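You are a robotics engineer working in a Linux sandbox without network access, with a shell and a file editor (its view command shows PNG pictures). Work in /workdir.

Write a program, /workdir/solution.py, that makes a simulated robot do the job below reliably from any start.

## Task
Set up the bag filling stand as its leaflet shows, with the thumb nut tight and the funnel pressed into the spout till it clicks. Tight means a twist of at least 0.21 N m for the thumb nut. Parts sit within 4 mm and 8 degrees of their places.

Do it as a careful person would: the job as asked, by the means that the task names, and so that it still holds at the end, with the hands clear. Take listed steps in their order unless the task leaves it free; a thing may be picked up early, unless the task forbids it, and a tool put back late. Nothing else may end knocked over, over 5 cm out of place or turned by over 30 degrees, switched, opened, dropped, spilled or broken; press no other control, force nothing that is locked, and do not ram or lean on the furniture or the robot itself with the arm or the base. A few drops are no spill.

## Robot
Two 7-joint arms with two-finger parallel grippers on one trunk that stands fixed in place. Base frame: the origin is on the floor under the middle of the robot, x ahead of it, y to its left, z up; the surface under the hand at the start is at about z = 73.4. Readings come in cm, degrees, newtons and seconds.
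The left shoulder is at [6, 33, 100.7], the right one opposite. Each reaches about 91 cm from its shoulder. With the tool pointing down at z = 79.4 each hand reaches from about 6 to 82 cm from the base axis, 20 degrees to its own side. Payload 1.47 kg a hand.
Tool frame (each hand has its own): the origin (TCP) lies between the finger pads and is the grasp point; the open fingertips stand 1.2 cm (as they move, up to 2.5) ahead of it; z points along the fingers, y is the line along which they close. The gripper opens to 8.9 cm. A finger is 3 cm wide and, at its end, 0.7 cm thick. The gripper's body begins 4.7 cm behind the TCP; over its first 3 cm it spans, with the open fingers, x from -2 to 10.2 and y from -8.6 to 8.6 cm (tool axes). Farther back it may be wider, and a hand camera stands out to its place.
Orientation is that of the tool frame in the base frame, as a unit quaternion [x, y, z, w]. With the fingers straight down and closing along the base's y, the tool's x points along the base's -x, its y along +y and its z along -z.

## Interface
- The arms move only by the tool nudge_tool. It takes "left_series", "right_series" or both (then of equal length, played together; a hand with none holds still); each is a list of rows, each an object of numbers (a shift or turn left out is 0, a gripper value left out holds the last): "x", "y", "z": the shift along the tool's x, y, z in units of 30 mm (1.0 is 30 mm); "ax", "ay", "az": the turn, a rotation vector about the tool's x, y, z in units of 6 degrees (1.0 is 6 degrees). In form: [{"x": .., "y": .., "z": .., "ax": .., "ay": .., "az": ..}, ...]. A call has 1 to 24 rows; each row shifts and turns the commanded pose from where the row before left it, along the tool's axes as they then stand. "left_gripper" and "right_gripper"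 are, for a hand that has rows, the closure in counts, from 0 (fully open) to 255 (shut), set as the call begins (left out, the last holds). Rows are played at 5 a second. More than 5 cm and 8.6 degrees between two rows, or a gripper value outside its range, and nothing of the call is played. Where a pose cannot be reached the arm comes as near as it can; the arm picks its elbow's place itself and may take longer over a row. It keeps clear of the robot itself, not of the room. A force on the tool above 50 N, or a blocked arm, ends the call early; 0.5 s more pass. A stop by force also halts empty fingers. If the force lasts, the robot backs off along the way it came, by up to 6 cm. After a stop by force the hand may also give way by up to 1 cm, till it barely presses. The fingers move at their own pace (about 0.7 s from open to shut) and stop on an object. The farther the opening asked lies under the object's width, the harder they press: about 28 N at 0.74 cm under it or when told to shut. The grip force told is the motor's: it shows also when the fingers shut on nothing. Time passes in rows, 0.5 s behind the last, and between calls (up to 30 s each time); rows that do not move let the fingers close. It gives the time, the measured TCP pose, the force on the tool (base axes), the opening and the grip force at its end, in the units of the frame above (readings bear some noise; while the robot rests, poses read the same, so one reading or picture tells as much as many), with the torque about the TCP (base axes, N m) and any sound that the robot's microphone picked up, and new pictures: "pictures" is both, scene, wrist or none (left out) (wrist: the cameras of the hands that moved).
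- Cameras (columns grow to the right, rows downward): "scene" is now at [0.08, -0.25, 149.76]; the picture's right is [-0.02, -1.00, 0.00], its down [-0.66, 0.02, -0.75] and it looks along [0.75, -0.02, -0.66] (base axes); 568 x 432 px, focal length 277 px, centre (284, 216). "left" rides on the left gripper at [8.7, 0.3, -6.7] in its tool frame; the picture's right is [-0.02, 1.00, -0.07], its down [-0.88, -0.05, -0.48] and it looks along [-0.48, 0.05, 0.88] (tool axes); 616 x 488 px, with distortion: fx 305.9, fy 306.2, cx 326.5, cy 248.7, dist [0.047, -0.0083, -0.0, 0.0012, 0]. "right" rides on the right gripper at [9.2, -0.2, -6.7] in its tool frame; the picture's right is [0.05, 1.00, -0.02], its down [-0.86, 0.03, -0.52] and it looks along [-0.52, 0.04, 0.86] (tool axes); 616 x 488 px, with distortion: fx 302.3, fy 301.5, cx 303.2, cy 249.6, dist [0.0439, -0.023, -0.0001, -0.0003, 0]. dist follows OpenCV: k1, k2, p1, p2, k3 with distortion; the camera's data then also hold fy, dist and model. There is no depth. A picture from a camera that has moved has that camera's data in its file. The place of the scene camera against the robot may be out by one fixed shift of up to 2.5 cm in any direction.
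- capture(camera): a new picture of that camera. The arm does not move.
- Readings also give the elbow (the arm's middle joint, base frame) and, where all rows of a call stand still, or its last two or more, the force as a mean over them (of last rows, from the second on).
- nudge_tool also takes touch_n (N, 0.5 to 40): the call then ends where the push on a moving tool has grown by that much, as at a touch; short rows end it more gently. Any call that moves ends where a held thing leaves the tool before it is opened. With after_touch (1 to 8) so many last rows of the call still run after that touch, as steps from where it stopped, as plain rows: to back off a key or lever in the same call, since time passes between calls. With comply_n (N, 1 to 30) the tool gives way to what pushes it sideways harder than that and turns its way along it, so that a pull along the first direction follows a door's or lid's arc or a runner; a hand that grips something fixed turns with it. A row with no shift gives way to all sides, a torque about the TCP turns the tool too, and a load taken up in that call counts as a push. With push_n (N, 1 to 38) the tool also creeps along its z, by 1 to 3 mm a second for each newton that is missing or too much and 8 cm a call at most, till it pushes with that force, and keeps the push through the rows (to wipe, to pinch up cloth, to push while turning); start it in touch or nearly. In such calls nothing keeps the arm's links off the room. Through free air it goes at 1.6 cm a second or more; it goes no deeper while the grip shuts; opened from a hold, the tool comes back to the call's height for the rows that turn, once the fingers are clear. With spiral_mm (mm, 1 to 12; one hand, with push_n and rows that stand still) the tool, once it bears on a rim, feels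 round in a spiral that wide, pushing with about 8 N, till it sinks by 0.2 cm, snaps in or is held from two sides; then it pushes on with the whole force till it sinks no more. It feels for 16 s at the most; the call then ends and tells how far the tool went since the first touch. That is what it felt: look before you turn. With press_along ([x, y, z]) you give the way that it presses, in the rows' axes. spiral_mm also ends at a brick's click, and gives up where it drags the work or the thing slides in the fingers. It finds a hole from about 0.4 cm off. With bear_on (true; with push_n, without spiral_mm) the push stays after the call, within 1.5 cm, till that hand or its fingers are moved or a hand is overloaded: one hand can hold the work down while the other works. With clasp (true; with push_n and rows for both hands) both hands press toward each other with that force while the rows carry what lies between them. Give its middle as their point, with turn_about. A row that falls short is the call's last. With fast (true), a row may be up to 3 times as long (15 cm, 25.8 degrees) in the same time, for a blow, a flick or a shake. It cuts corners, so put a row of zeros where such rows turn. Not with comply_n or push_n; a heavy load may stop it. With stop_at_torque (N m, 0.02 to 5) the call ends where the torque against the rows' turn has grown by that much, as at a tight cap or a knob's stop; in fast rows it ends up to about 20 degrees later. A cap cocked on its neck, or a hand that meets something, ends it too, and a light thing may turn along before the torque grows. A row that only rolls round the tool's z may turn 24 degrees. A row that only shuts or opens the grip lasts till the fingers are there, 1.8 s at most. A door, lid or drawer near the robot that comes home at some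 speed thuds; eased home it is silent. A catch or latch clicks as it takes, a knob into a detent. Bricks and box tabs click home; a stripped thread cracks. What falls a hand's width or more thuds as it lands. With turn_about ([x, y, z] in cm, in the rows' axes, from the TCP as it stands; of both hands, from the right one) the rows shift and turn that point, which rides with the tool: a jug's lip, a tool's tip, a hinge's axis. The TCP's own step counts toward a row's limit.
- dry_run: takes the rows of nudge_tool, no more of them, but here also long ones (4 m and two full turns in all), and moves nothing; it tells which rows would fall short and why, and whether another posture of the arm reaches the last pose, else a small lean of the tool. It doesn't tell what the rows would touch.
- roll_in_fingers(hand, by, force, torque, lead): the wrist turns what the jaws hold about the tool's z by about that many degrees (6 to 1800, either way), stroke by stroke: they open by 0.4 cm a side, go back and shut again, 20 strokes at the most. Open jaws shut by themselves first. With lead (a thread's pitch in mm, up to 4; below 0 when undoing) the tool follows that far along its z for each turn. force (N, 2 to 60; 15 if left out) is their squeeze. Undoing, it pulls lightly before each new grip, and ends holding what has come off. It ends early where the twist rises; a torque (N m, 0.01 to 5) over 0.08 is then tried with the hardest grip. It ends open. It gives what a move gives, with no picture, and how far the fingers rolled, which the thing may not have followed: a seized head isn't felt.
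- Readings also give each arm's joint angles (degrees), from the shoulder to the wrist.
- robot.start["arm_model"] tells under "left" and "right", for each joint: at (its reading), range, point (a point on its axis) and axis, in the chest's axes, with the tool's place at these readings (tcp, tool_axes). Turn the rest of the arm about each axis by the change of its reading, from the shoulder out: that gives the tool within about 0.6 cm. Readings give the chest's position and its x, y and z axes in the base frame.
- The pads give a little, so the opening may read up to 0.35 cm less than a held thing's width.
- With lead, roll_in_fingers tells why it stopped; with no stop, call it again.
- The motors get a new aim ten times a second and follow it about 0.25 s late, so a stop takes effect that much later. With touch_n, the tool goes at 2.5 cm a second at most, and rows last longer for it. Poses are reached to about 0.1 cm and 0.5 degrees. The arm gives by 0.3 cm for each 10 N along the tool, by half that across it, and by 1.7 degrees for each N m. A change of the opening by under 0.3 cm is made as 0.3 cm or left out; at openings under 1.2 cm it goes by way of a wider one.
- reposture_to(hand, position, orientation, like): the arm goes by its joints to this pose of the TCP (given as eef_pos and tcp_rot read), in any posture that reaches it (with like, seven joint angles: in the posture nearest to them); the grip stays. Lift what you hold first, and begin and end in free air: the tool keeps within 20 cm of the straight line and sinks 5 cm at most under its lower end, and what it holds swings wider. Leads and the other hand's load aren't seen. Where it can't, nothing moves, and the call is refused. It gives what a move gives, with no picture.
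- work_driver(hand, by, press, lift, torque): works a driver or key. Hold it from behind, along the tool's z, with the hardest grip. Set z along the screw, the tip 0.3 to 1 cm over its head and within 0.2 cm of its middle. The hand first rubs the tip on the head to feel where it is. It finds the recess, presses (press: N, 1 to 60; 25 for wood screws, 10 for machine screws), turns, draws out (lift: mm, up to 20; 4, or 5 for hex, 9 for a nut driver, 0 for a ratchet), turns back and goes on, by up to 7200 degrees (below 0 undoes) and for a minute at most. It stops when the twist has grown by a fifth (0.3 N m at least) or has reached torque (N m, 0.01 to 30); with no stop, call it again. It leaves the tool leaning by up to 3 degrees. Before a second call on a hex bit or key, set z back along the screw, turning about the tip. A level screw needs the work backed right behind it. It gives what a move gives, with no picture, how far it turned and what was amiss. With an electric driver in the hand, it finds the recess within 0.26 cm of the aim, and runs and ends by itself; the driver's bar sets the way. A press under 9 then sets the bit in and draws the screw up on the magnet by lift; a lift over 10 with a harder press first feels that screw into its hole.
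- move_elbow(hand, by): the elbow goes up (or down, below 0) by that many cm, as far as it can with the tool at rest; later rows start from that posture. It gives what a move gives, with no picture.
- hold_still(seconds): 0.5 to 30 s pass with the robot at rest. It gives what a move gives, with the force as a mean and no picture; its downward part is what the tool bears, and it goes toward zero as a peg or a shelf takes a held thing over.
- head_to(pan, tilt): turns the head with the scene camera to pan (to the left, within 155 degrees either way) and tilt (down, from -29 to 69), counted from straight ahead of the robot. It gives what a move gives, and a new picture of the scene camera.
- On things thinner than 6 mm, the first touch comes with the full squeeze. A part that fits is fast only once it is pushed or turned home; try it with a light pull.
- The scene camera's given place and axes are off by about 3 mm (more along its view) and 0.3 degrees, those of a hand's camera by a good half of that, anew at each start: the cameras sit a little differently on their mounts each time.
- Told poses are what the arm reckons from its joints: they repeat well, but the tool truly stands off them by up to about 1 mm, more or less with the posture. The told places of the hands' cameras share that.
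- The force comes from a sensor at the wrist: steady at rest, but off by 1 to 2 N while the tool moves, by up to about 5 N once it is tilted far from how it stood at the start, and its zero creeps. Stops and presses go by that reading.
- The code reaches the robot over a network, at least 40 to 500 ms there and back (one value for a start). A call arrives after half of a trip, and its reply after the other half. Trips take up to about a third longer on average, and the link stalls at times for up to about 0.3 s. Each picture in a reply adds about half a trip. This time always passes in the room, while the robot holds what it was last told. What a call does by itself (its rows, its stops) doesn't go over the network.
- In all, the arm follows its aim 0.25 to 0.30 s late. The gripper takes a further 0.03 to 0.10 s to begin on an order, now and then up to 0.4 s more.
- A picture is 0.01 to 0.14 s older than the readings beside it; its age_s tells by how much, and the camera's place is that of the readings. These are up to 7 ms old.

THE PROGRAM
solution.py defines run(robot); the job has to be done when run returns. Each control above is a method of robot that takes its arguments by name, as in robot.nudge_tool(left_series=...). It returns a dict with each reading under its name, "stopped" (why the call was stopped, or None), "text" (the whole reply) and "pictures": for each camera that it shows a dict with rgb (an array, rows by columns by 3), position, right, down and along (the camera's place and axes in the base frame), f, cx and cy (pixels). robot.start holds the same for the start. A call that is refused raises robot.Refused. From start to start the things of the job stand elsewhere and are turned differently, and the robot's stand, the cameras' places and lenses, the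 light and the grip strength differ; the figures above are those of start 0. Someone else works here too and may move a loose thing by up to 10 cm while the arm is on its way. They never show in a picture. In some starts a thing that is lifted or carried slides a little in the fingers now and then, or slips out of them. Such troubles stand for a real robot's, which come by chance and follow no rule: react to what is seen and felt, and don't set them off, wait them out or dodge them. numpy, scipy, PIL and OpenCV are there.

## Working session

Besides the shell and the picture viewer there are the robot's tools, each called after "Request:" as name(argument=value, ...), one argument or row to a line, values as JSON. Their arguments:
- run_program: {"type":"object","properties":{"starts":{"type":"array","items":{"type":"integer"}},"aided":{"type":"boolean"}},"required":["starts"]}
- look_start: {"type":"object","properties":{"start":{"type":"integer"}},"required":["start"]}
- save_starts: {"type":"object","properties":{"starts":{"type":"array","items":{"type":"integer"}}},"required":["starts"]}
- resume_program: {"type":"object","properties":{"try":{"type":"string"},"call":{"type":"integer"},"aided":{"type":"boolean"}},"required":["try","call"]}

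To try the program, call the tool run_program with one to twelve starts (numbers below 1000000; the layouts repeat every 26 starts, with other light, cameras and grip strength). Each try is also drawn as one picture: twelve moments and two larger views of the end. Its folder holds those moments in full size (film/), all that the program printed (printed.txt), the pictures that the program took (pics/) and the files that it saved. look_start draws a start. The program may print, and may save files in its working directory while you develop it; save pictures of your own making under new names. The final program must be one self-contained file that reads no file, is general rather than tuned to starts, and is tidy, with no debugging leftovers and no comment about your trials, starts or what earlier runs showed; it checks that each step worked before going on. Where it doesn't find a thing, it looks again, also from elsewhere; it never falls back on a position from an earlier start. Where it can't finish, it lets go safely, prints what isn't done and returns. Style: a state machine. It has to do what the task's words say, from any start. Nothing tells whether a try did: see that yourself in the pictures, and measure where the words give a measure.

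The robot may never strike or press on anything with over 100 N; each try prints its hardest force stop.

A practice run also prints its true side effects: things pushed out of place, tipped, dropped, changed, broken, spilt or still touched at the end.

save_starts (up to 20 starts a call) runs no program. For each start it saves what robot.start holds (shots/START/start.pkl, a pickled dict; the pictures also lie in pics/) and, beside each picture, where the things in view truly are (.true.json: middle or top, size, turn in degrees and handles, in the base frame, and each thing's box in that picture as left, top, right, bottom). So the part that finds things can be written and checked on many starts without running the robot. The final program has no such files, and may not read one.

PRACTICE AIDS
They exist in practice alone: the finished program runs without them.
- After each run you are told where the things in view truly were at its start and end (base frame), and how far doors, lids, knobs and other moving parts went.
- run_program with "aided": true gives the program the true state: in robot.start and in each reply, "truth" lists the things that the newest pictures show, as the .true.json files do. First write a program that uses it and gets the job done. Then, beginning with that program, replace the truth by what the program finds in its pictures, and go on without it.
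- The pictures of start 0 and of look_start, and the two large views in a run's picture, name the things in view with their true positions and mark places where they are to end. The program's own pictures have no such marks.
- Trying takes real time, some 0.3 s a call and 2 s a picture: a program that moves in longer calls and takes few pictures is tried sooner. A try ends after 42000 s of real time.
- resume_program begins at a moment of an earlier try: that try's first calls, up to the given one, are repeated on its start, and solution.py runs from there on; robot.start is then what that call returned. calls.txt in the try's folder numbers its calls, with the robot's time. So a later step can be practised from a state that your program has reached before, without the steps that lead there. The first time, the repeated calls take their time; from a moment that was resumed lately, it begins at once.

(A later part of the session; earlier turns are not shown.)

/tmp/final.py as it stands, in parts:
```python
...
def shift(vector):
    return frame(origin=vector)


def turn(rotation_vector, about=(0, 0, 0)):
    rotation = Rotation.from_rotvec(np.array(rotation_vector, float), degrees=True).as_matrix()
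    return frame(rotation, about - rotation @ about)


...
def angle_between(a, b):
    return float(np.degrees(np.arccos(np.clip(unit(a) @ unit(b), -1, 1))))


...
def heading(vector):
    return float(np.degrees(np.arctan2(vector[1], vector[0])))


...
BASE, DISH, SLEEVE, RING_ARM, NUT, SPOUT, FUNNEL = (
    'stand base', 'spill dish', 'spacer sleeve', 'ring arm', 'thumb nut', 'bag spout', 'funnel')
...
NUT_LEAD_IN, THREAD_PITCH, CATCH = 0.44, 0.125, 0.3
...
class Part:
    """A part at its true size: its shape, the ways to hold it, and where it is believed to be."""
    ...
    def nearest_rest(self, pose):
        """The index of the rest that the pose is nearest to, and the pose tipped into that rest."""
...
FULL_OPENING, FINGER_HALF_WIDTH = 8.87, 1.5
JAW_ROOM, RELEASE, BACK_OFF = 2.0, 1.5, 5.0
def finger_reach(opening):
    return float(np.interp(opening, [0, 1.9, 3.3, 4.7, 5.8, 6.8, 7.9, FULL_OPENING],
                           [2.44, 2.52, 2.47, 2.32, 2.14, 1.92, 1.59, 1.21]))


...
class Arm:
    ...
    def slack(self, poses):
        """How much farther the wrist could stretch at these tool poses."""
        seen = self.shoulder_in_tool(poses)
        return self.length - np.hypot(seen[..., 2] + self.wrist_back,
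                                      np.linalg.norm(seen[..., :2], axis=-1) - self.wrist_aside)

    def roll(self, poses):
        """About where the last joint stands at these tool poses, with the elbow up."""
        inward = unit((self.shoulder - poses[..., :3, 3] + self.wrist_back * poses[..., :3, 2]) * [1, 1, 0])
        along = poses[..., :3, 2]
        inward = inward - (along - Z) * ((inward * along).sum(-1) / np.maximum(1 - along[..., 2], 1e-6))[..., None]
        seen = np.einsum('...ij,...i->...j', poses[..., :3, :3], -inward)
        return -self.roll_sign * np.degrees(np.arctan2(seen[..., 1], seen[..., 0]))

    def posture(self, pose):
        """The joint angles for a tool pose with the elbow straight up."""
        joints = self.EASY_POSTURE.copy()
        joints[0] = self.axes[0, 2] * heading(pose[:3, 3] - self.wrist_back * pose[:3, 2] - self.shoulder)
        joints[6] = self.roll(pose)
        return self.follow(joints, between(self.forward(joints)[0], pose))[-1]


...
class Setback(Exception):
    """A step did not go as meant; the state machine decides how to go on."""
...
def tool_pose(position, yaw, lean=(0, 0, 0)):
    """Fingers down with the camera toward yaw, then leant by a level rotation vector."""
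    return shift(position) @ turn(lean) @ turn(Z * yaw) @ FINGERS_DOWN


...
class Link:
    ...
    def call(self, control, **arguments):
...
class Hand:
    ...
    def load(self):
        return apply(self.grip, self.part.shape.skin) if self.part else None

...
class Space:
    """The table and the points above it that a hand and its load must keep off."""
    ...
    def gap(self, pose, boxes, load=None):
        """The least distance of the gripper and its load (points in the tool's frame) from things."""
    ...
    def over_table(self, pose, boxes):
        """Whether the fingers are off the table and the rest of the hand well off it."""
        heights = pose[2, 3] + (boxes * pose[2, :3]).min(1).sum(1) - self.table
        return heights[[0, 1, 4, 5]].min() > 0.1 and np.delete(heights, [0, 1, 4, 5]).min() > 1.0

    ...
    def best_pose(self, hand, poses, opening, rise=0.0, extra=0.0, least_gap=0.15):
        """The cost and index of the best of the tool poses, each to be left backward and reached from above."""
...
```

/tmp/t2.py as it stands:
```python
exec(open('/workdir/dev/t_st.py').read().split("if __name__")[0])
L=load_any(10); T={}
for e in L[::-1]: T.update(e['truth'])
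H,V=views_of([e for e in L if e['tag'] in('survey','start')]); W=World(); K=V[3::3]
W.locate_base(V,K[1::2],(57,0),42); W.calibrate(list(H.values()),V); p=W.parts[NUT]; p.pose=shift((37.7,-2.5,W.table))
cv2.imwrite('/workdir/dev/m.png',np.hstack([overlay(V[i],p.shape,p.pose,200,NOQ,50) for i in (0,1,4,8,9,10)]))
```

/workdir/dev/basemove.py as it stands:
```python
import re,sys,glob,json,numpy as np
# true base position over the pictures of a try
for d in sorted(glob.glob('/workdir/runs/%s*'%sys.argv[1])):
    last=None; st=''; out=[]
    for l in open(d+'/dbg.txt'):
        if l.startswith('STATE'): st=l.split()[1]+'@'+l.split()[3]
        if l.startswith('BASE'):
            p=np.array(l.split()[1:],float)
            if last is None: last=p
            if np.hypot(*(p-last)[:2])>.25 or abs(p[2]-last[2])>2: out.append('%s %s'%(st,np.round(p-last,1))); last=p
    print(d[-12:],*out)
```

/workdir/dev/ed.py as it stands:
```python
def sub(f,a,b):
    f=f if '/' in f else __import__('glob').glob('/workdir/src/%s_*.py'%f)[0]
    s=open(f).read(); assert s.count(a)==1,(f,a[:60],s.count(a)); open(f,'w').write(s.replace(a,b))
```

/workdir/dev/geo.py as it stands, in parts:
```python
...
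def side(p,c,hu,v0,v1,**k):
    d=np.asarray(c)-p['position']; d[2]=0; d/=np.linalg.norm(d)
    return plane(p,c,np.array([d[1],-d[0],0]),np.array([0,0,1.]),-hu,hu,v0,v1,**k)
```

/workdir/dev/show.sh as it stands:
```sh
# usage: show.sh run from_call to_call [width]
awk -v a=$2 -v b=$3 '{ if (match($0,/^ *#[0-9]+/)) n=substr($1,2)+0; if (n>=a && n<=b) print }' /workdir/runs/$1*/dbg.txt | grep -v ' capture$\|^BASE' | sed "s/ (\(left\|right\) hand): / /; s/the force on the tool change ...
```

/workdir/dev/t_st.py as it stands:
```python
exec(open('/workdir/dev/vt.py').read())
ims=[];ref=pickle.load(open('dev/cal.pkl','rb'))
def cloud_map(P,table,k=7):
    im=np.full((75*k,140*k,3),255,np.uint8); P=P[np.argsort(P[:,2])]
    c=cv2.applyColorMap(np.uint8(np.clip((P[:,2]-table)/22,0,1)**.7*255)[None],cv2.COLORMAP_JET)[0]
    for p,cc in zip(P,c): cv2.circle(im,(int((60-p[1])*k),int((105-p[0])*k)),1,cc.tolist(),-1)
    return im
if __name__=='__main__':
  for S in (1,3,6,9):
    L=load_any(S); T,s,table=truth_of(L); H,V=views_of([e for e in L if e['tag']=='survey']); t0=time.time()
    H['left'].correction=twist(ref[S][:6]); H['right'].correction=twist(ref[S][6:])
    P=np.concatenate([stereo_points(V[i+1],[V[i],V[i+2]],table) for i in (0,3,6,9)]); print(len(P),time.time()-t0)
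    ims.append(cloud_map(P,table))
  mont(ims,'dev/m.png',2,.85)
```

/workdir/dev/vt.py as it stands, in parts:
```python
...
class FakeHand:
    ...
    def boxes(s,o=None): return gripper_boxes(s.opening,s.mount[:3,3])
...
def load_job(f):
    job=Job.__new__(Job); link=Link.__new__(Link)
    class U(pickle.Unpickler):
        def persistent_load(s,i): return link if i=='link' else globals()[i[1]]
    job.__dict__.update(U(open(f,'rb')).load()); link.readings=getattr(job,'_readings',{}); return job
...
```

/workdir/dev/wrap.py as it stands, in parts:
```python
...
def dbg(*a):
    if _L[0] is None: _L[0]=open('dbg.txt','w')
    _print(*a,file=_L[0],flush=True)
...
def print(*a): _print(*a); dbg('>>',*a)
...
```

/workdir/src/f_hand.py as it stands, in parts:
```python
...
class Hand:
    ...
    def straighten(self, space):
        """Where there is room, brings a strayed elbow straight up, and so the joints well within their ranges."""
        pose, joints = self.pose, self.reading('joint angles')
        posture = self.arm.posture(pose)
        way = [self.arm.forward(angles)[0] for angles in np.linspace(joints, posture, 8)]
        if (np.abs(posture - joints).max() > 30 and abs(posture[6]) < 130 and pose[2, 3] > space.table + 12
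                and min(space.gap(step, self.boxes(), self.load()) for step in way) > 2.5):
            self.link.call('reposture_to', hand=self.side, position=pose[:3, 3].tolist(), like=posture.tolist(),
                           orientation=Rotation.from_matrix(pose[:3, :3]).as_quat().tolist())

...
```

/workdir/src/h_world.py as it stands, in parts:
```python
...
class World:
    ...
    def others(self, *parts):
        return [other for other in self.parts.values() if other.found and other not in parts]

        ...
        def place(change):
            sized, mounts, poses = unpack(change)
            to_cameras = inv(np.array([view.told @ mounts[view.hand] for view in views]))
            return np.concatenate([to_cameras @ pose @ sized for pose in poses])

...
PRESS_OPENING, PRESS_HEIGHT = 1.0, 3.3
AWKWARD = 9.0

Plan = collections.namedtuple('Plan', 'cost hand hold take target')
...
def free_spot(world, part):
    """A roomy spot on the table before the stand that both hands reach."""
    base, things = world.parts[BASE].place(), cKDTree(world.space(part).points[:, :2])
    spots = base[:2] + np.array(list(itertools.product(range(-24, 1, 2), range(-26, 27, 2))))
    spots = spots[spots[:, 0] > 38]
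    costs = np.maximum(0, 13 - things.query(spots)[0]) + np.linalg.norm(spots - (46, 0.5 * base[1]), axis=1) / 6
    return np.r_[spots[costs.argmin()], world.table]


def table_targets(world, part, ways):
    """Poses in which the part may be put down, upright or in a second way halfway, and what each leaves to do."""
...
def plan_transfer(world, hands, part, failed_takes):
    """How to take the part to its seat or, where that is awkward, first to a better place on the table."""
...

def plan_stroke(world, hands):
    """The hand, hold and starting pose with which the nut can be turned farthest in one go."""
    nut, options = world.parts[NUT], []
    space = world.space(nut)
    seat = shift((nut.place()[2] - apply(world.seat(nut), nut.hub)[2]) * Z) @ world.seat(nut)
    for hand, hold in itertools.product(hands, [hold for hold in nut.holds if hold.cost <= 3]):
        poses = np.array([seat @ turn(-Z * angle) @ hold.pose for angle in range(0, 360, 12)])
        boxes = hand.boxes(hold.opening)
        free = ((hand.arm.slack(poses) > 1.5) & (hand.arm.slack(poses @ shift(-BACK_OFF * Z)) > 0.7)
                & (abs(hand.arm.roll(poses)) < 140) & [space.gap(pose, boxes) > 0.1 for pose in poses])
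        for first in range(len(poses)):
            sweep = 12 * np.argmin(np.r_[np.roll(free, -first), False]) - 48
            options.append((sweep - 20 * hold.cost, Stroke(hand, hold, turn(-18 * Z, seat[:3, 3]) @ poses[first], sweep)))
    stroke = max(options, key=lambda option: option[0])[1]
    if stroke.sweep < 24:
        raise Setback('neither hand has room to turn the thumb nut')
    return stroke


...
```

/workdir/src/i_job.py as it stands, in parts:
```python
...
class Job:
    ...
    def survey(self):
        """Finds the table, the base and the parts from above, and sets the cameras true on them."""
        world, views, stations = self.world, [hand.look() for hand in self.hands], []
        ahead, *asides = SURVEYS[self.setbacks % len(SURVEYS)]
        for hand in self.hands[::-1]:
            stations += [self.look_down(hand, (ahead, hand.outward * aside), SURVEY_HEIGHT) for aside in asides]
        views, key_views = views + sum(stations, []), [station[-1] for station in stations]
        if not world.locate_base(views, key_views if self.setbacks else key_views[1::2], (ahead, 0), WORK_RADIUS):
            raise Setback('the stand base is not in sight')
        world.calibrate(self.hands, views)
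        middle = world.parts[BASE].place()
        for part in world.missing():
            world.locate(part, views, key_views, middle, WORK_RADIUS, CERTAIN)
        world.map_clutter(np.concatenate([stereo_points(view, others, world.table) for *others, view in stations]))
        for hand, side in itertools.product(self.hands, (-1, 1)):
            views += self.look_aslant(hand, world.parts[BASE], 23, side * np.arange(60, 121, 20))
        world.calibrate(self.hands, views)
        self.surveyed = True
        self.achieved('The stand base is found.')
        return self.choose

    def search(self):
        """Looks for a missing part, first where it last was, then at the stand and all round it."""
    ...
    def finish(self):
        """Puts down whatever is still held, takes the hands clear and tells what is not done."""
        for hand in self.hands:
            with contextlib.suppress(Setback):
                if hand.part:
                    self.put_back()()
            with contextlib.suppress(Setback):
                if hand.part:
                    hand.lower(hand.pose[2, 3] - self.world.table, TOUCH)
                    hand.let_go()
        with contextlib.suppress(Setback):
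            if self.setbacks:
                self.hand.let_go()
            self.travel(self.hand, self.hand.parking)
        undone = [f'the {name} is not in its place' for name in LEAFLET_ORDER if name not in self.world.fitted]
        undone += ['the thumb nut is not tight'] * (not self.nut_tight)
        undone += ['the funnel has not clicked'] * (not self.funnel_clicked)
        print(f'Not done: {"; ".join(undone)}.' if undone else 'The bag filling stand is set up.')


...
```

```bash
cd /workdir; n=$(grep -n "does not go home" runs/027_start84/dbg.txt | cut -d: -f1); sed -n "$((n-95)),$((n+75))p" runs/027_start84/dbg.txt | grep -v ' capture$\|^BASE' | sed "s/^ *//; s/, / /g; s/ (\(left\|right\) hand): / /; s/the force on the tool changed by as much as was asked[^']*/TOUCH/; s/stand base//g" | cut -c1-175 | head -100
```

```text
held 0.59 d [-0.02 -0.    0.02] [-0.27 -0.18 -0.07] ring arm err [ 0.16 -0.13  0.34] tilt 0.2/0 yaw -127.0/-127.0 0.8s
track_stand True  like 0.65  err [-0.14  0.    0.07] tilt 0.0/0 yaw -127.3/-127.0 0.2s
STATE insert call 110 real 1052
#111 t241 lower r rows19 {'touch_n': 4} [70.49 -23.77 91.03] F [2.4 -0.2 0.8] T [-0.04 -0.04 -0.01] w 3.08 27.9 {'stopped': '11 TOUCH'}
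held 0.61 d [-0.01 -0.    0.02] [ 0.13  0.18 -0.05] ring arm err [ 0.14 -0.11  0.27] tilt 0.4/0 yaw -127.0/-127.0 0.3s
track_stand True  like 0.63  err [-0.19  0.02  0.07] tilt 0.0/0 yaw -127.3/-127.0 0.1s
#113 t244 insert r rows10 {'push_n': 8} [70.56 -23.74 89.83] F [3.57 -1.39 2.51] T [-0.07 0.07 -0.01] w 3.08 27.9 
#114 t246 relax r rows4 {} [70.57 -23.73 89.82] F [1.04 -0.72 4.77] T [-0.09 0.0 -0.02] w 3.08 28.1 
#115 t247 relax r rows4 {} [70.57 -23.74 89.82] F [2.25 -0.63 2.3] T [-0.06 -0.03 -0.01] w 3.08 28.1 
#116 t249 relax r rows4 {} [70.59 -23.73 89.83] F [0.37 -0.55 2.32] T [-0.05 0.0 -0.03] w 3.08 27.9 
#117 t250 relax r rows4 {} [70.59 -23.73 89.83] F [0.58 -0.44 0.64] T [0.0 0.03 -0.02] w 3.08 28.0 
#118 t252 lower r rows6 {'touch_n': 8} [70.7 -23.72 89.85] F [0.2 -0.2 0.5] T [-0.02 0.04 -0.02] w 3.08 27.8 {'stopped': '6 TOUCH'}
held 0.60 d [-0.02  0.    0.02] [ 0.08 -0.07  0.02] ring arm err [ 0.13 -0.06  0.29] tilt 0.3/0 yaw -127.0/-128.0 0.3s
track_stand True  like 0.60  err [-0.13  0.03  0.07] tilt 0.0/0 yaw -127.4/-127.0 0.1s
#120 t265 insert r rows10 {'push_n': 8 'spiral_mm': 3} [70.58 -23.86 89.85] F [1.31 -0.82 6.98] T [-0.03 0.05 -0.02] w 3.08 28.0 {'stopped': '10 it sank and bears again or is 
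#121 t266 relax r rows4 {} [70.57 -23.87 90.12] F [0.29 -0.01 -0.59] T [-0.04 0.02 -0.02] w 3.08 27.9 
#122 t269 lower r rows7 {'touch_n': 8} [70.6 -23.88 89.85] F [0.1 0.1 0.3] T [0.0 0.07 -0.02] w 3.08 28.3 {'stopped': '7 TOUCH'}
held 0.61 d [-0.02  0.    0.02] [ 0.01 -0.06  0.02] ring arm err [ 0.13 -0.01  0.31] tilt 0.9/1 yaw -128.8/-129.0 0.2s
track_stand True  like 0.61  err [-0.05  0.01  0.07] tilt 0.0/0 yaw -128.1/-128.0 0.1s
#124 t287 insert r rows10 {'push_n': 8 'spiral_mm': 3} [70.53 -24.5 89.93] F [-0.56 -0.33 6.51] T [0.18 -0.04 0.01] w 3.08 28.3 {'the right tool went since the first touch': [
#125 t288 relax r rows4 {} [70.49 -24.56 89.96] F [7.73 4.75 3.59] T [0.19 -0.13 -0.08] w 3.08 28.1 
#126 t290 relax r rows4 {} [70.57 -24.48 89.94] F [6.92 4.61 2.04] T [0.17 -0.13 -0.09] w 3.08 28.1 
#127 t291 relax r rows4 {} [70.64 -24.39 89.9] F [6.13 4.3 1.35] T [0.07 -0.04 -0.08] w 3.08 27.7 
#128 t293 relax r rows4 {} [70.74 -24.28 89.84] F [4.33 4.6 0.61] T [0.06 -0.01 -0.06] w 3.08 28.1 
#129 t294 relax r rows4 {} [70.75 -24.28 89.84] F [2.18 3.4 0.55] T [0.04 0.04 -0.04] w 3.08 27.8 
#130 t296 relax r rows4 {} [70.76 -24.28 89.84] F [1.52 2.58 0.82] T [0.03 0.04 -0.03] w 3.08 27.9 
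#131 t297 relax r rows4 {} [70.81 -24.3 89.85] F [0.41 2.67 -0.06] T [0.05 0.06 -0.04] w 3.08 27.9 
#132 t299 lower r rows6 {'touch_n': 8} [70.8 -24.3 89.85] F [1.1 2.5 -0.2] T [0.01 0.06 -0.04] w 3.08 27.7 {'stopped': '6 TOUCH'}
held 0.60 d [-0.01  0.    0.01] [-0.06 -0.09  0.02] ring arm err [0.06 0.   0.3 ] tilt 0.9/1 yaw -127.5/-128.0 0.3s
track_stand True  like 0.59  err [-0.1   0.07  0.07] tilt 0.0/0 yaw -128.6/-129.0 0.1s
#134 t317 insert r rows10 {'push_n': 8 'spiral_mm': 3} [70.98 -24.78 89.86] F [0.82 1.22 6.89] T [-0.01 0.22 -0.01] w 3.08 27.8 {'the right tool went since the first touch': [
#135 t319 relax r rows4 {} [70.94 -24.73 89.86] F [0.9 -0.68 4.43] T [-0.04 0.12 0.0] w 3.08 27.7 
#136 t320 relax r rows4 {} [70.95 -24.73 89.86] F [0.89 -0.42 2.62] T [-0.03 0.11 -0.02] w 3.08 28.5 
#137 t322 relax r rows4 {} [70.95 -24.73 89.86] F [2.54 -1.48 0.5] T [-0.05 0.06 -0.01] w 3.08 28.1 
#138 t323 relax r rows4 {} [70.96 -24.69 89.85] F [0.7 -2.29 0.75] T [-0.07 0.08 0.0] w 3.08 27.9 
#139 t325 relax r rows4 {} [70.96 -24.69 89.85] F [0.24 -2.37 0.48] T [-0.06 0.07 0.0] w 3.08 27.9 
#140 t326 relax r rows4 {} [70.95 -24.69 89.91] F [0.77 -1.13 -1.28] T [-0.02 0.06 -0.02] w 3.08 28.0 
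#141 t328 lower r rows6 {'touch_n': 8} [70.95 -24.69 89.83] F [0.0 -0.2 -0.2] T [-0.01 0.07 -0.02] w 3.08 28.1 {'stopped': '6 TOUCH'}
held 0.62 d [-0.02  0.    0.02] [-0.   -0.13  0.03] ring arm err [0.08 0.03 0.27] tilt 0.9/1 yaw -129.4/-130.0 0.3s
track_stand True  like 0.61  err [-0.06  0.06  0.07] tilt 0.0/0 yaw -129.4/-129.0 0.1s
#143 t346 insert r rows10 {'push_n': 8 'spiral_mm': 3} [70.71 -25.22 89.88] F [0.02 0.54 7.04] T [0.22 0.11 -0.11] w 3.08 28.1 {'the right tool went since the first touch': [-
#144 t348 relax r rows4 {} [70.65 -25.27 89.94] F [5.03 6.56 3.4] T [0.14 0.03 -0.07] w 3.08 27.6 
#145 t349 relax r rows4 {} [70.7 -25.23 89.93] F [5.01 5.88 2.19] T [0.1 0.04 -0.06] w 3.08 28.1 
#146 t351 relax r rows4 {} [70.81 -25.12 89.88] F [4.42 5.27 0.6] T [0.06 0.0 -0.07] w 3.08 27.6 
#147 t352 relax r rows4 {} [70.85 -25.03 89.83] F [4.12 4.79 -0.5] T [0.09 -0.01 -0.06] w 3.08 27.6 
#148 t354 relax r rows4 {} [70.86 -25.03 89.83] F [2.31 3.92 0.25] T [0.06 0.03 -0.04] w 3.08 28.1 
#149 t355 relax r rows4 {} [70.88 -25.04 89.82] F [-0.71 2.97 1.22] T [0.04 0.14 -0.04] w 3.08 27.6 
#150 t357 relax r rows4 {} [70.88 -25.03 89.82] F [1.36 2.64 -0.22] T [0.02 0.06 -0.05] w 3.08 28.0 
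>> Setback: the ring arm does not go home.
STATE recover call 150 real 1207
#151 t358 relax r rows4 {} [70.88 -25.03 89.82] F [1.15 2.51 -0.32] T [0.04 0.06 -0.04] w 3.08 27.7 
#152 t360 relax r rows4 {} [70.92 -25.05 89.82] F [-1.93 1.44 0.4] T [0.05 0.16 -0.03] w 3.08 28.1 
#153 t361 relax r rows4 {} [70.9 -25.04 89.9] F [-0.09 0.94 -1.16] T [0.01 0.1 -0.03] w 3.08 28.0 
STATE choose call 153 real 1212
STATE carry call 153 real 1212
held 0.60 d [-0.01  0.    0.01] [-0.04 -0.08  0.09] ring arm err [ 0.11 -0.01  0.25] tilt 0.6/0 yaw -129.3/-130.0 0.2s
#155 t364 travel r rows5 {} [70.81 -24.77 97.3] F [0.5 0.0 -0.7] T [0.0 0.09 -0.02] w 3.08 27.2  q [ 8 42 -4 55  5 84 44]
STATE align call 155 real 1215
held 0.61 d [-0.01  0.01  0.01] [ 0.03 -0.16  0.18] ring arm err [ 0.11 -0.01  0.29] tilt 0.1/0 yaw -129.5/-130.0 0.3s
track_stand True  like 0.63  err [-0.04 -0.05  0.07] tilt 0.0/0 yaw -130.3/-130.0 0.1s
#157 t366 move r rows4 {} [70.79 -24.99 93.38] F [0.5 0.3 -0.5] T [-0.05 0.09 -0.01] w 3.08 28.0 
held 0.59 d [-0.02  0.    0.02] [0.05 0.03 0.11] ring arm err [0.03 0.05 0.24] tilt 0.1/0 yaw -130.6/-131.0 0.2s
track_stand True  like 0.62  err [-0.07 -0.02  0.07] tilt 0.0/0 yaw -130.3/-130.0 0.1s
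STATE insert call 158 real 1220
#159 t371 lower r rows19 {'touch_n': 4} [70.9 -24.97 89.82] F [1.5 -0.3 0.1] T [-0.08 0.05 -0.01] w 3.08 27.7 {'stopped': '19 TOUCH'}
#160 t372 set_opening r rows1 {'right_gripper': 123} [70.78 -24.94 89.84] F [0.78 0.0 -0.31] T [0.0 0.13 -0.02] w 4.56 0.1 
#161 t374 move r rows6 {} [71.01 -25.11 94.77] F [0.4 0.0 -0.5] T [0.02 0.09 -0.02] w 4.56 0.1 
STATE inspect call 161 real 1227
#163 t378 travel r rows12 {'right_gripper': 0} [66.07 -21.93 99.86] F [0.8 0.6 -0.5] T [-0.09 0.13 -0.06] w 8.89 0.0  q [ 8 15  3 96 -4 53 -5]
track_stand True  like 0.66  err [-0.05 -0.04  0.07] tilt 0.0/0 yaw -130.3/-130.0 0.1s
seated True ring arm like 0.68 ring arm err [-0.06  0.01  0.16] tilt 5.5/6 yaw -130.4/-130.0 0.1s offset [ 0.02 -0.05  0.19]
>> The ring arm is in its place.
STATE choose call 164 real 1231
plan thumb nut 3.7 right pitch 0 yaw/lean -53.124771328000946 [ 0. -0.  0.]  0.2s
STATE approach call 164 real 1231
#165 t382 travel r rows14 {'right_gripper': 113} [74.98 -33.86 87.24] F [0.8 0.6 0.1] T [-0.08 0.14 -0.03] w 4.99 0.0  q [ 3 52 -8 55  7 72 49]
track True thumb nut like 0.71 thumb nut err [-0.02 -0.04  0.13] tilt 0.0/0 0.0s
#167 t384 travel r rows4 {'right_gripper': 113} [74.82 -33.91 80.01] F [0.8 0.6 -0.3] T [-0.09 0.14 -0.03] w 4.99 0.0  q [ 3 56 -7 60  7 64 47]
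track True thumb nut like 0.71 thumb nut err [-0.02  0.01  0.13] tilt 0.0/0 0.0s
STATE take call 168 real 1236
#169 t386 move r rows1 {} [74.91 -33.8 80.1] F [0.5 0.1 -0.2] T [-0.01 0.09 -0.02] w 4.99 0.0 
#170 t388 move r rows5 {'touch_n': 4} [74.85 -33.78 75.15] F [0.6 0.2 -0.3] T [-0.02 0.11 -0.02] w 4.99 0.1 
#171 t390 set_opening r rows1 {'right_gripper': 255} [74.86 -33.8 75.17] F [0.55 0.28 0.47] T [-0.03 0.12 -0.02] w 3.04 27.5 
#172 t392 move r rows4 {'touch_n': 8} [74.82 -33.76 78.15] F [0.6 0.3 -0.4] T [-0.04 0.12 -0.02] w 3.04 28.0 
STATE carry call 172 real 1241
held 0.79 d [-0.01 -0.01 -0.01] [ 0.22 -0.35 -0.25] thumb nut err [-0.09  0.05  0.18] tilt 0.4/0 0.2s
#174 t397 travel r rows18 {} [70.8 -25.12 96.95] F [0.5 0.5 -0.3] T [-0.06 0.09 -0.03] w 3.04 27.9  q [  1  39   9  61  -5  79 -39]
STATE align call 174 real 1247
held 0.75 d [-0. -0.  0.] [ 0.15  0.43 -0.21] thumb nut err [-0.1  -0.    0.18] tilt 0.8/1 0.2s
track_stand True  like 0.63  err [-0.02 -0.04  0.07] tilt 0.0/0 yaw -130.4/-130.0 0.1s
```

```bash
cd /workdir && n=$(grep -n "was refused" runs/027_start81/dbg.txt | cut -d: -f1); sed -n "$((n-12)),$((n+14))p" runs/027_start81/dbg.txt | grep -v ' capture$\|^BASE' | sed "s/^ *//; s/, / /g; s/{'hand.*orientation[^}]*}/REPOSTURE/" | cut -c1-175 | head -30; python3 dev/basemove.py 027 | cut -c1-200 | head -20
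```

```text
track_stand True stand base like 0.61 stand base err [ 0.04 -0.   -0.1 ] tilt 0.0/0 yaw -94.5/-95.0 0.1s
seated True spill dish like 0.69 spill dish err [ 0.03 -0.02  0.01] tilt 0.3/0 0.1s offset [ 0.07 -0.01  0.05]
>> The spill dish is in its place.
STATE choose call 103 real 1147
plan spacer sleeve 7.3 right pitch 40 yaw/lean 13.959865555047752 [ 12.06 -48.52   0.  ]  0.3s
STATE approach call 103 real 1147
#104 t224 travel l rows18 {} [33.92 57.05 104.53] F [-0.2 0.1 0.1] T [-0.01 -0.03 0.0] w 8.88 0.0  q [  7 -29 -38 124 -17  79 -23]
#105 t230 travel r rows23 {'right_gripper': 125} [35.88 15.56 86.49] F [0.9 0.2 -0.2] T [-0.01 0.06 0.0] w 4.48 0.0  q [-43 -50 108 130   4   6  65]
track True spacer sleeve like 0.75 spacer sleeve err [-0.03 -0.1  -0.04] tilt 90.0/90 0.0s
>> Setback: reposture_to was refused: it found no way there; nothing moved.
STATE recover call 106 real 1156
#107 t232 set_opening r rows1 {'right_gripper': 83} [35.87 15.55 86.53] F [1.06 0.18 -0.25] T [-0.01 0.09 0.02] w 6.0 0.0 
#108 t234 move r rows6 {} [32.1 14.67 89.66] F [1.1 0.4 -0.1] T [-0.04 0.1 -0.02] w 6.0 0.2 
STATE choose call 108 real 1158
plan spacer sleeve 8.0 left pitch 60 yaw/lean 14.24060804489263 [-7.38 29.08  0.  ]  0.2s
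STATE approach call 108 real 1158
#109 t238 travel r rows0 REPOSTURE [32.13 14.67 89.65] F [1.1 0.1 -0.1] T [-0.01 0.11 0.01] w 6.0 0.1  q [ 87  10 -15 127 -76  39 119]
#110 t243 travel r rows22 {} [33.92 -57.04 104.6] F [1.2 0.5 -0.4] T [-0.06 0.19 0.01] w 6.0 0.1  q [ 57 -70 -52 119 -52 109  10]
#111 t245 travel l rows0 REPOSTURE [33.95 56.98 104.55] F [-0.2 0.1 0.2] T [0.0 -0.02 0.01] w 8.88 0.1  q [-39 -21  -1 125   0  76 -40]
#112 t249 travel l rows14 {'left_gripper': 125} [53.6 20.04 88.29] F [0.1 0.4 0.2] T [-0.01 -0.05 0.01] w 4.56 0.1  q [-10  34  26  86   0  88  29]
/027_start63
/027_start64 turn_nut@231 [ 0.   0.3 -1. ]
/027_start78
/027_start79
/027_start80
/027_start81
/027_start83
/027_start84 insert@110 [ 0.2 -0.6 -2. ] insert@110 [ 0.3 -0.3  0. ] insert@110 [-0.1 -0.3 -1. ]
/027_start85
/027_start86 turn_nut@255 [ 0.   0.3 -1. ]
```

```bash
cd /workdir && cat > dev/t_home.py <<'E'
exec(open('/workdir/dev/vt.py').read())
R=collections.defaultdict(list)
for run in sys.argv[1:]:
  for d in sorted(glob.glob('/workdir/runs/%s*'%run)):
    txt=open(d+'/dbg.txt').read()
    for m in re.finditer(r'STATE insert call (\d+)(.*?)STATE (\w+) call (\d+)',txt,re.S):
        if m[3]!='inspect': continue
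        job=load_job(d+'/st_%03d_inspect.pkl'%int(m[4])); L=[l for l in m[2].split('\n') if 'touch_n' in l or 'push_n' in l]
        z=[float(re.search(r'\} \[[^,]+, [^,]+, ([\d.]+)\]',l)[1])-job.goal[2,3] for l in L]
        R[job.part.name].append('%.2f'%z[-1]+('' if len(z)==1 else '(%.1f,%d)'%(z[0],len(z))))
for k in R: print(k,' '.join(sorted(R[k],key=lambda s:float(s.split('(')[0]))))
E
python3 dev/t_home.py 021 022 024 027; grep -n CATCH src/*.py
```

```text
spill dish -0.07 -0.04 -0.03 -0.02 -0.00 0.01 0.01 0.02 0.02 0.03 0.03 0.03 0.03 0.03 0.05 0.05 0.06(0.5,2) 0.06 0.06 0.07 0.07 0.08 0.08 0.08 0.08(0.5,2) 0.09 0.09 0.09 0.09 0.09 0.10 0.11 0.12 0.16
spacer sleeve -0.11(9.5,3) -0.01(9.4,3) -0.01(9.5,3) -0.00(9.3,3) 0.01(9.5,4) 0.01(9.0,3) 0.01(10.0,4) 0.02(9.6,3) 0.03(9.5,4) 0.04(9.7,3) 0.04(9.2,4) 0.05(9.7,3) 0.05(9.1,3) 0.05(9.8,3) 0.05(9.5,3) 0.06(9.5,3) 0.06(9.5,3) 0.07(9.3,3) 0.07(9.0,4) 0.07(9.6,3) 0.08(9.7,4) 0.09(9.6,3) 0.09(9.7,3) 0.09(9.3,3) 0.09(9.8,4) 0.09(9.4,3) 0.09(9.2,3) 0.10(9.4,4) 0.11(9.6,3) 0.12(9.4,3) 0.12(9.4,3) 0.12(9.1,3) 0.13(9.9,4) 0.18(9.7,4) 0.18(9.8,4) 0.19(9.4,4)
ring arm -0.05(1.1,3) -0.02(1.1,2) -0.01 -0.01(1.1,3) -0.00 0.03(1.3,3) 0.03(1.3,3) 0.03 0.03(1.1,3) 0.04(1.2,3) 0.04(1.2,3) 0.05(1.1,2) 0.05 0.07(1.2,3) 0.07(1.1,2) 0.08 0.08 0.08 0.08 0.08(1.2,3) 0.08(0.8,2) 0.09(1.1,2) 0.10 0.10(1.4,3) 0.10(1.2,2) 0.11(1.3,2) 0.11 0.12(1.2,2) 0.12 0.13 0.13 0.18 0.19 0.19(1.3,2) 0.20
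thumb nut -0.27(0.4,2) -0.22(0.4,3) -0.22(0.4,3) -0.21 -0.20(0.4,3) -0.19 -0.19 -0.18(0.4,3) -0.18 -0.18(0.4,3) -0.18(0.3,3) -0.16 -0.15(0.4,3) -0.14(0.4,3) -0.14 -0.13 -0.13 -0.13 -0.12 -0.11(0.5,3) -0.10(0.5,3) -0.09(0.5,3) -0.08(0.4,3) -0.07(0.4,3) -0.06(0.4,3) -0.06(0.4,3) -0.04(0.3,2) -0.04(0.4,3) -0.04 -0.03(0.4,2) -0.02(0.3,3) -0.00 0.00(0.5,3) 0.03 0.05(0.3,3)
bag spout -0.21 -0.18(1.0,2) -0.18(-0.2,2) -0.16(0.7,2) -0.15 -0.14 -0.14 -0.14 -0.14(-0.1,2) -0.11 -0.10 -0.07 -0.06 -0.05 -0.05 -0.05 -0.04 -0.04 -0.04 -0.04(-0.0,2) -0.04(-0.0,2) -0.03 -0.03 -0.02 -0.02 -0.01 -0.00 -0.00 0.01 0.02 0.02 0.04 0.04 0.16 0.19
funnel 0.07(0.9,2) 0.12 0.13 0.15 0.16 0.16 0.16(1.0,2) 0.17 0.17 0.17 0.18 0.18 0.18 0.19 0.19 0.21 0.22 0.23 0.24 0.25 0.25 0.25 0.28(1.2,2) 0.28 0.28 0.28 0.29 0.29 0.29 0.32 0.36 0.37 0.46
src/c_parts.py:13:NUT_LEAD_IN, THREAD_PITCH, CATCH = 0.44, 0.125, 0.3
src/i_job.py:241:        home = 0.2 + CATCH * (part.name == FUNNEL)
```

```bash
cd /workdir && cat > /tmp/e.py <<'E'
exec(open('dev/ed.py').read())
sub('c',"NUT_LEAD_IN, THREAD_PITCH, CATCH = 0.44, 0.125, 0.3","NUT_LEAD_IN, THREAD_PITCH = 0.44, 0.125")
sub('i',"home = 0.2 + CATCH * (part.name == FUNNEL)","home = min(0.45 * part.entry, 0.63)")
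sub('f','''            self.link.call('reposture_to', hand=self.side, position=pose[:3, 3].tolist(), like=posture.tolist(),
                           orientation=Rotation.from_matrix(pose[:3, :3]).as_quat().tolist())''','''            with contextlib.suppress(Setback):
                self.link.call('reposture_to', hand=self.side, position=pose[:3, 3].tolist(), like=posture.tolist(),
                               orientation=Rotation.from_matrix(pose[:3, :3]).as_quat().tolist())''')
sub('h','''def plan_stroke(''','''def plan_shove(world, hands, part):
    """The hand, tool pose and level way with which shut fingers slide a part that is hemmed in into the open."""
    space, skin, middle, spot = world.space(part), part.skin(), part.place(), free_spot(world, part)
    height = max(middle[2] - 1, skin[:, 2].min() + 0.4)
    band = skin[skin[:, 2] > height - 1]
    best, snug = (np.inf, None, None, None), min(0.5, space.tree.query(skin + 0.6 * Z)[0].min() - 0.1)
    for way in (turn(Z * angle)[:3, 0] for angle in range(0, 360, 20)):
        gaps = [space.tree.query(skin + 0.6 * Z + step * way)[0].min() for step in range(SHOVE + 1)]
        cost = 2 * max(0, 6 - gaps[-1]) + np.linalg.norm(middle + SHOVE * way - spot)
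        if min(gaps) < snug or cost > best[0] or middle[0] + 2 * SHOVE * way[0] < NEAREST_SPOT:
            continue
        behind = middle + (((band - middle) @ way).min() - 2) * way
        poses = np.array([tool_pose(np.r_[behind[:2], height], heading(way) + yaw, lean * Y) @ shift(-finger_reach(0) * Z)
                          for yaw in range(0, 360, 30) for lean in (0, -15, -30)])
        poses[:, 2, 3] += FINGER_HALF_WIDTH * abs(poses[:, 2, 0])
        swept = Space(space.table, np.concatenate([skin] + [space.points - step * way for step in range(0, SHOVE + 3, 2)]))
        for hand in hands:
            more, index = swept.best_pose(hand, poses, 0, 3, 3 * abs(poses[:, :3, 0] @ way))
            if cost + more < best[0]:
                best = cost + more, hand, poses[index], (SHOVE + 1) * way
    if not best[1]:
        raise Setback(f'neither hand can take or shift the {part.name} as it lies')
    return best[1:]


def plan_stroke(''')
sub('h',"AWKWARD = 9.0\n","AWKWARD, SHOVE, NEAREST_SPOT = 9.0, 6, 38\n")
sub('h',"spots[:, 0] > 38]","spots[:, 0] > NEAREST_SPOT]")
E
python3 /tmp/e.py; cat > /tmp/t1.py <<'E'
exec(open('/workdir/dev/vt.py').read())
res=collections.Counter(); k0=int(sys.argv[1]); B=pickle.load(open('/tmp/bad1.pkl','rb'))
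f='runs/024_start60/st_419_choose.pkl'; B.append((f,FUNNEL,load_job(f).world.parts[FUNNEL].pose)); T=[]
for f,name,pose in B[k0::2]:
    job=load_job(f); w=job.world; p=Part(name,w.scale); p.found=True; p.pose=pose; w.parts[name]=p; r=p.nearest_rest(pose)[0]; k='more'
    for i in range(3):
        try: t=time.time(); h,ps,way=plan_shove(w,job.hands,p); T.append(time.time()-t)
        except Setback: k='none%d'%i; break
        p.pose=shift(way*6/7)@p.pose
        if plan_transfer(w,job.hands,p,[]).hand: k='ok%d'%i; break
    res[name,int(r),k]+=1
for k in sorted(res): print(k,res[k])
print('time',np.mean(T),np.max(T))
E
(OMP_NUM_THREADS=1 timeout 550 python3 /tmp/t1.py 0 > /tmp/a.txt 2>&1 &); OMP_NUM_THREADS=1 timeout 550 python3 /tmp/t1.py 1 > /tmp/b.txt 2>&1; sleep 20; cat /tmp/a.txt /tmp/b.txt | sort | awk '{n=$NF; $NF=""; s[$0]+=n} END {for (k in s) print k, s[k]}' | sort
```

```text
('funnel', 1, 'ok1')  1
('ring arm', 0, 'none0')  1
('ring arm', 1, 'more')  2
('ring arm', 1, 'none0')  10
('ring arm', 1, 'none1')  3
('ring arm', 1, 'ok0')  16
('ring arm', 1, 'ok1')  3
('ring arm', 1, 'ok2')  2
('spacer sleeve', 1, 'none0')  1
('spacer sleeve', 1, 'ok0')  7
('spacer sleeve', 1, 'ok1')  2
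('spill dish', 1, 'more')  7
('spill dish', 1, 'none0')  6
('spill dish', 1, 'none1')  1
('spill dish', 1, 'ok0')  4
('spill dish', 1, 'ok1')  1
('thumb nut', 0, 'none0')  13
('thumb nut', 0, 'ok0')  2
('thumb nut', 1, 'more')  1
('thumb nut', 1, 'none0')  17
('thumb nut', 1, 'none1')  4
('thumb nut', 1, 'ok0')  9
('thumb nut', 1, 'ok1')  4
time 3.911709854236016  11.4883
time 4.100788437403166  27.5055
```

```bash
cd /workdir && python3 - <<'E'
s=open('/tmp/t1.py').read()
new='''
def plan_shove(world, hands, part):
    space, skin, middle, spot = world.space(part), part.skin(), part.place(), free_spot(world, part)
    top = skin[(skin[:, 2] - np.linalg.norm((skin - middle)[:, :2], axis=1)).argmax()]
    poses = np.array([tool_pose(top, yaw, lean) @ shift(-finger_reach(0) * Z) for yaw in range(0, 360, 20) for lean in (0*Y, -20*Y, -40*Y, 25*X, -25*X)])
    best, snug = (np.inf, None, None, None), min(0.5, space.tree.query(skin + 0.6 * Z)[0].min() - 0.1)
    for way in (turn(Z * angle)[:3, 0] for angle in range(0, 360, 20)):
        gaps = [space.tree.query(skin + 0.6 * Z + step * way)[0].min() for step in range(SHOVE + 1)]
        cost = 2 * max(0, 6 - gaps[-1]) + np.linalg.norm(middle + SHOVE * way - spot)
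        if min(gaps) < snug or cost > best[0] or middle[0] + 2 * SHOVE * way[0] < NEAREST_SPOT:
            continue
        swept = Space(space.table, np.concatenate([space.points - step * way for step in range(0, SHOVE + 1, 2)]))
        for hand in hands:
            more, index = swept.best_pose(hand, poses, 0, 3)
            if cost + more < best[0]:
                best = cost + more, hand, poses[index], (SHOVE + 1) * way
    if not best[1]:
        raise Setback(f'neither hand can take or shift the {part.name} as it lies')
    return best[1:]
'''
open('/tmp/t2.py','w').write(s.replace('res=collections',new+'res=collections',1))
E
(OMP_NUM_THREADS=1 timeout 550 python3 /tmp/t2.py 0 > /tmp/a.txt 2>&1 &); OMP_NUM_THREADS=1 timeout 550 python3 /tmp/t2.py 1 > /tmp/b.txt 2>&1; sleep 20; cat /tmp/a.txt /tmp/b.txt | sort | awk '{n=$NF; $NF=""; s[$0]+=n} END {for (k in s) print k, s[k]}' | sort
```

```text
('funnel', 1, 'ok1')  1
('ring arm', 0, 'ok0')  1
('ring arm', 1, 'more')  4
('ring arm', 1, 'none0')  6
('ring arm', 1, 'ok0')  20
('ring arm', 1, 'ok1')  5
('ring arm', 1, 'ok2')  1
('spacer sleeve', 1, 'none0')  2
('spacer sleeve', 1, 'ok0')  6
('spacer sleeve', 1, 'ok1')  2
('spill dish', 1, 'more')  7
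('spill dish', 1, 'none0')  4
('spill dish', 1, 'ok0')  8
('thumb nut', 0, 'more')  1
('thumb nut', 0, 'none0')  6
('thumb nut', 0, 'ok0')  8
('thumb nut', 1, 'more')  1
('thumb nut', 1, 'none0')  6
('thumb nut', 1, 'none1')  1
('thumb nut', 1, 'none2')  1
('thumb nut', 1, 'ok0')  18
('thumb nut', 1, 'ok1')  7
('thumb nut', 1, 'ok2')  1
time 4.258602734655142  17.283
time 4.453426949183146  19.0998
```

```bash
cd /workdir && cat > /tmp/t3.py <<'E'
exec(open('/workdir/dev/vt.py').read())
for f,name,pose in pickle.load(open('/tmp/bad1.pkl','rb')):
    if name not in (DISH,RING_ARM): continue
    job=load_job(f); w=job.world; p=Part(name,w.scale); p.found=True; p.pose=pose; w.parts[name]=p; sp=w.space(p); T,ex=table_targets(w,p,2); a=[]
    if name==RING_ARM and sp.tree.query(p.skin())[0].min()<2.4: continue
    for h in job.hands:
        tk=[i for i,o in enumerate(p.holds) if sp.best_pose(h,p.pose@p.symmetries@o.pose,o.opening,3)[1] is not None]
        pl=[i for i,o in enumerate(p.holds) if sp.best_pose(h,T@o.pose,o.width+RELEASE,3,ex)[1] is not None and (not o.fits)] if name==DISH else []
        a.append('%s take %s put %s'%(h.side[0],[(round(p.holds[i].width),round(angle_between(p.holds[i].pose[:3,2],-Z))) for i in tk][:6],sorted({round(angle_between(p.holds[i].pose[:3,2],-Z)) for i in pl})))
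    fs=free_spot(w,p)
    print(f.split('/')[-2][4:],name[:5],p.place()[:2].round(),'gap %.1f'%sp.tree.query(p.skin())[0].min(),'spot',fs[:2].round(),'room %.0f'%cKDTree(sp.points[:,:2]).query(fs[:2])[0],*a)
E
timeout 570 python3 /tmp/t3.py | sed 's/, /,/g' | cut -c1-230 | sort -k2,2 -k1,1
```

```text
start10 ring  [ 50. -14.] gap 4.4 spot [52. 14.] room 14 l take [] put [] r take [] put []
start11 ring  [76. -0.] gap 3.7 spot [44. -7.] room 13 l take [] put [] r take [] put []
start29 ring  [75.  7.] gap 3.8 spot [40. 14.] room 13 l take [] put [] r take [] put []
start30 ring  [41. 11.] gap 4.0 spot [42. 22.] room 13 l take [] put [] r take [] put []
start30 ring  [44. 15.] gap 6.1 spot [42. 22.] room 13 l take [] put [] r take [] put []
start32 ring  [71. -0.] gap 5.7 spot [40.  3.] room 13 l take [] put [] r take [] put []
start32 ring  [74.  7.] gap 12.0 spot [40.  3.] room 13 l take [] put [] r take [] put []
start33 ring  [ 63. -23.] gap 2.5 spot [51.  3.] room 13 l take [] put [] r take [] put []
start38 ring  [60.  4.] gap 2.9 spot [43.  7.] room 13 l take [] put [] r take [] put []
start56 ring  [48. 16.] gap 4.1 spot [42. 22.] room 13 l take [] put [] r take [] put []
start6 ring  [80.  0.] gap 4.7 spot [40.  3.] room 13 l take [] put [] r take [] put []
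start8 ring  [80.  6.] gap 2.6 spot [47.  4.] room 13 l take [] put [] r take [] put []
start9 ring  [ 75. -10.] gap 3.1 spot [ 43. -10.] room 14 l take [] put [] r take [] put []
start10 spill [75.  5.] gap 1.8 spot [52. 14.] room 14 l take [] put [120,130] r take [] put [120,130]
start10 spill [77.  4.] gap 1.5 spot [52. 14.] room 14 l take [(8,160),(8,160)] put [120,130] r take [] put [120,130]
start27 spill [68.  4.] gap 1.5 spot [39. 12.] room 14 l take [(8,180),(8,170),(8,170),(8,160),(8,160),(8,150)] put [120,130] r take [(8,160),(8,150)] put [120,130]
start32 spill [93. 14.] gap 15.8 spot [40.  3.] room 13 l take [] put [120,130] r take [] put [120,130]
start33 spill [48. -0.] gap 0.8 spot [41.  5.] room 14 l take [(8,180),(8,170),(8,160),(8,160),(8,150),(8,150)] put [120,130] r take [(8,180),(8,170),(8,170),(8,160),(8,160),(8,150)] put [120,130]
start33 spill [52.  4.] gap 3.5 spot [41.  5.] room 14 l take [(8,180),(8,170),(8,170),(8,160),(8,160),(8,150)] put [120,130] r take [(8,180),(8,170),(8,170),(8,160),(8,160),(8,150)] put [120,130]
start33 spill [53.  1.] gap 1.0 spot [41.  5.] room 14 l take [(8,180),(8,170),(8,170),(8,160),(8,160),(8,150)] put [120,130] r take [(8,180),(8,170),(8,170),(8,160),(8,160),(8,150)] put [120,130]
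start33 spill [55. 11.] gap 10.6 spot [41.  5.] room 14 l take [(8,180),(8,170),(8,170),(8,160),(8,160),(8,150)] put [120,130] r take [(8,180),(8,170),(8,170),(8,160),(8,160),(8,150)] put [120,130]
start33 spill [60.  5.] gap 3.8 spot [41.  5.] room 14 l take [(8,180),(8,170),(8,170),(8,160),(8,160),(8,150)] put [120,130] r take [(8,180),(8,170),(8,170),(8,160),(8,160),(8,150)] put [120,130]
start33 spill [60. 11.] gap 6.6 spot [41.  5.] room 14 l take [(8,180),(8,170),(8,170),(8,160),(8,160),(8,150)] put [120,130] r take [(8,180),(8,170),(8,170),(8,160),(8,160),(8,150)] put [120,130]
start33 spill [62. 17.] gap 9.7 spot [41.  5.] room 14 l take [(8,180),(8,170),(8,170),(8,160),(8,160),(8,150)] put [120,130] r take [(8,170),(8,160),(8,160),(8,150),(8,150),(8,140)] put [120,130]
start34 spill [69. 34.] gap 3.2 spot [43.  2.] room 14 l take [(8,180),(8,170),(8,170),(8,160),(8,160),(8,150)] put [120,130] r take [] put [120,130]
start36 spill [73.  4.] gap 0.7 spot [52. 12.] room 13 l take [] put [120,130] r take [] put [120,130]
start37 spill [71.  6.] gap 1.6 spot [42.  3.] room 14 l take [(8,180),(8,170),(8,170),(8,160),(8,160),(8,150)] put [120,130] r take [(8,140)] put [120,130]
start53 spill [68.  8.] gap 1.7 spot [39. 12.] room 14 l take [(8,180),(8,170),(8,170),(8,160),(8,160),(8,150)] put [120,130] r take [(8,170),(8,170),(8,160),(8,150)] put [120,130]
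start53 spill [70.  1.] gap 1.0 spot [39. 12.] room 14 l take [(8,170),(8,160),(8,160),(8,150),(8,150),(8,140)] put [120,130] r take [] put [120,130]
start6 spill [79. -9.] gap 1.3 spot [40.  3.] room 13 l take [] put [120,130] r take [(8,160),(8,150)] put [120,130]
start6 spill [92.  0.] gap 2.9 spot [40.  3.] room 13 l take [] put [120,130] r take [] put [120,130]
start8 spill [70. 33.] gap 3.0 spot [43.  2.] room 14 l take [(8,180),(8,170),(8,170),(8,160),(8,160),(8,150)] put [120,130] r take [] put [120,130]
```

```bash
cd /workdir && cat > /tmp/t3.py <<'E'
exec(open('/workdir/dev/vt.py').read())
for f,name,pose in pickle.load(open('/tmp/bad1.pkl','rb')):
    if name!=DISH or 'start33' not in f: continue
    job=load_job(f); w=job.world; p=Part(name,w.scale); p.found=True; p.pose=pose; w.parts[name]=p; sp=w.space(p)
    if sp.tree.query(p.skin())[0].min()<10: continue
    print(w.scale,[(o.name,o.place().round()) for o in w.others()])
    for h in job.hands:
      for o in p.holds:
        if not o.fits and round(angle_between(o.pose[:3,2],-Z))==130 and o.cost<2:
            P=p.pose@p.symmetries@o.pose; b=h.boxes(o.opening)
            print(h.side,[(int(heading(x[:3,2])),int(h.arm.slack(x)),int(h.arm.roll(x)),int(sp.over_table(x,b)),round(sp.gap(x,b),1)) for x in P if h.arm.slack(x)>0])
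E
timeout 570 python3 /tmp/t3.py | sed 's/, /,/g; s/array//g' | cut -c1-420
```

```text
0.9929323089359 [('stand base',([ 65.,-11., 74.])),('spill dish',([55.,11.,74.])),('spacer sleeve',([52.,-5.,79.])),('ring arm',([ 50.,-23., 73.])),('thumb nut',([ 45.,-11., 73.])),('bag spout',([72., 5.,76.])),('funnel',([ 67.,-29., 76.]))]
left [(103,3,-39,0,-0.5),(88,7,-51,0,-1.5),(73,12,-63,0,-1.4),(58,17,-77,0,-0.8),(43,21,-91,0,2.9),(28,26,-107,0,3.0),(13,29,-125,0,4.5),(-1,31,-146,0,5.8),(-16,31,-168,0,6.0),(-31,31,168,0,6.0),(-46,31,145,0,6.0),(-61,29,125,0,6.0),(-76,26,107,0,6.0),(-91,21,91,0,6.0),(-106,17,77,0,6.0),(-121,12,63,0,5.9),(-136,7,51,0,4.6),(-151,3,39,0,3.6),(-166,0,27,0,1.5),(118,0,-28,0,-5.7)]
left [(-76,26,-72,1,6.0),(-91,21,-88,1,6.0),(-106,17,-102,1,6.0),(-121,12,-116,1,5.9),(-136,7,-128,1,4.6),(-151,3,-140,1,3.6),(-166,0,-152,1,1.5),(118,0,151,1,-5.7),(103,3,140,1,-0.5),(88,7,128,1,-2.7),(73,12,116,1,-2.6),(58,17,102,1,-0.8),(43,21,88,1,2.9),(28,26,72,1,3.0),(13,29,54,1,4.5),(-1,31,33,1,5.8),(-16,31,11,1,6.0),(-31,31,-11,1,6.0),(-46,31,-34,1,6.0),(-61,29,-54,1,6.0)]
right [(103,12,102,0,-0.5),(88,16,118,0,-1.5),(73,19,137,0,-1.4),(58,20,157,0,-0.8),(43,20,178,0,2.9),(28,20,-160,0,3.0),(13,19,-140,0,4.5),(-1,16,-122,0,5.8),(-16,13,-105,0,6.0),(-31,8,-89,0,6.0),(-46,3,-75,0,6.0),(133,2,72,0,-6.2),(118,7,86,0,-5.7)]
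right [(133,2,-107,1,-6.2),(118,7,-93,1,-5.7),(103,12,-77,1,-0.5),(88,16,-61,1,-2.7),(73,19,-42,1,-2.6),(58,20,-22,1,-0.8),(43,20,-1,1,2.9),(28,20,19,1,3.0),(13,19,39,1,4.5),(-1,16,57,1,5.8),(-16,13,74,1,6.0),(-31,8,90,1,6.0),(-46,3,104,1,6.0)]
```

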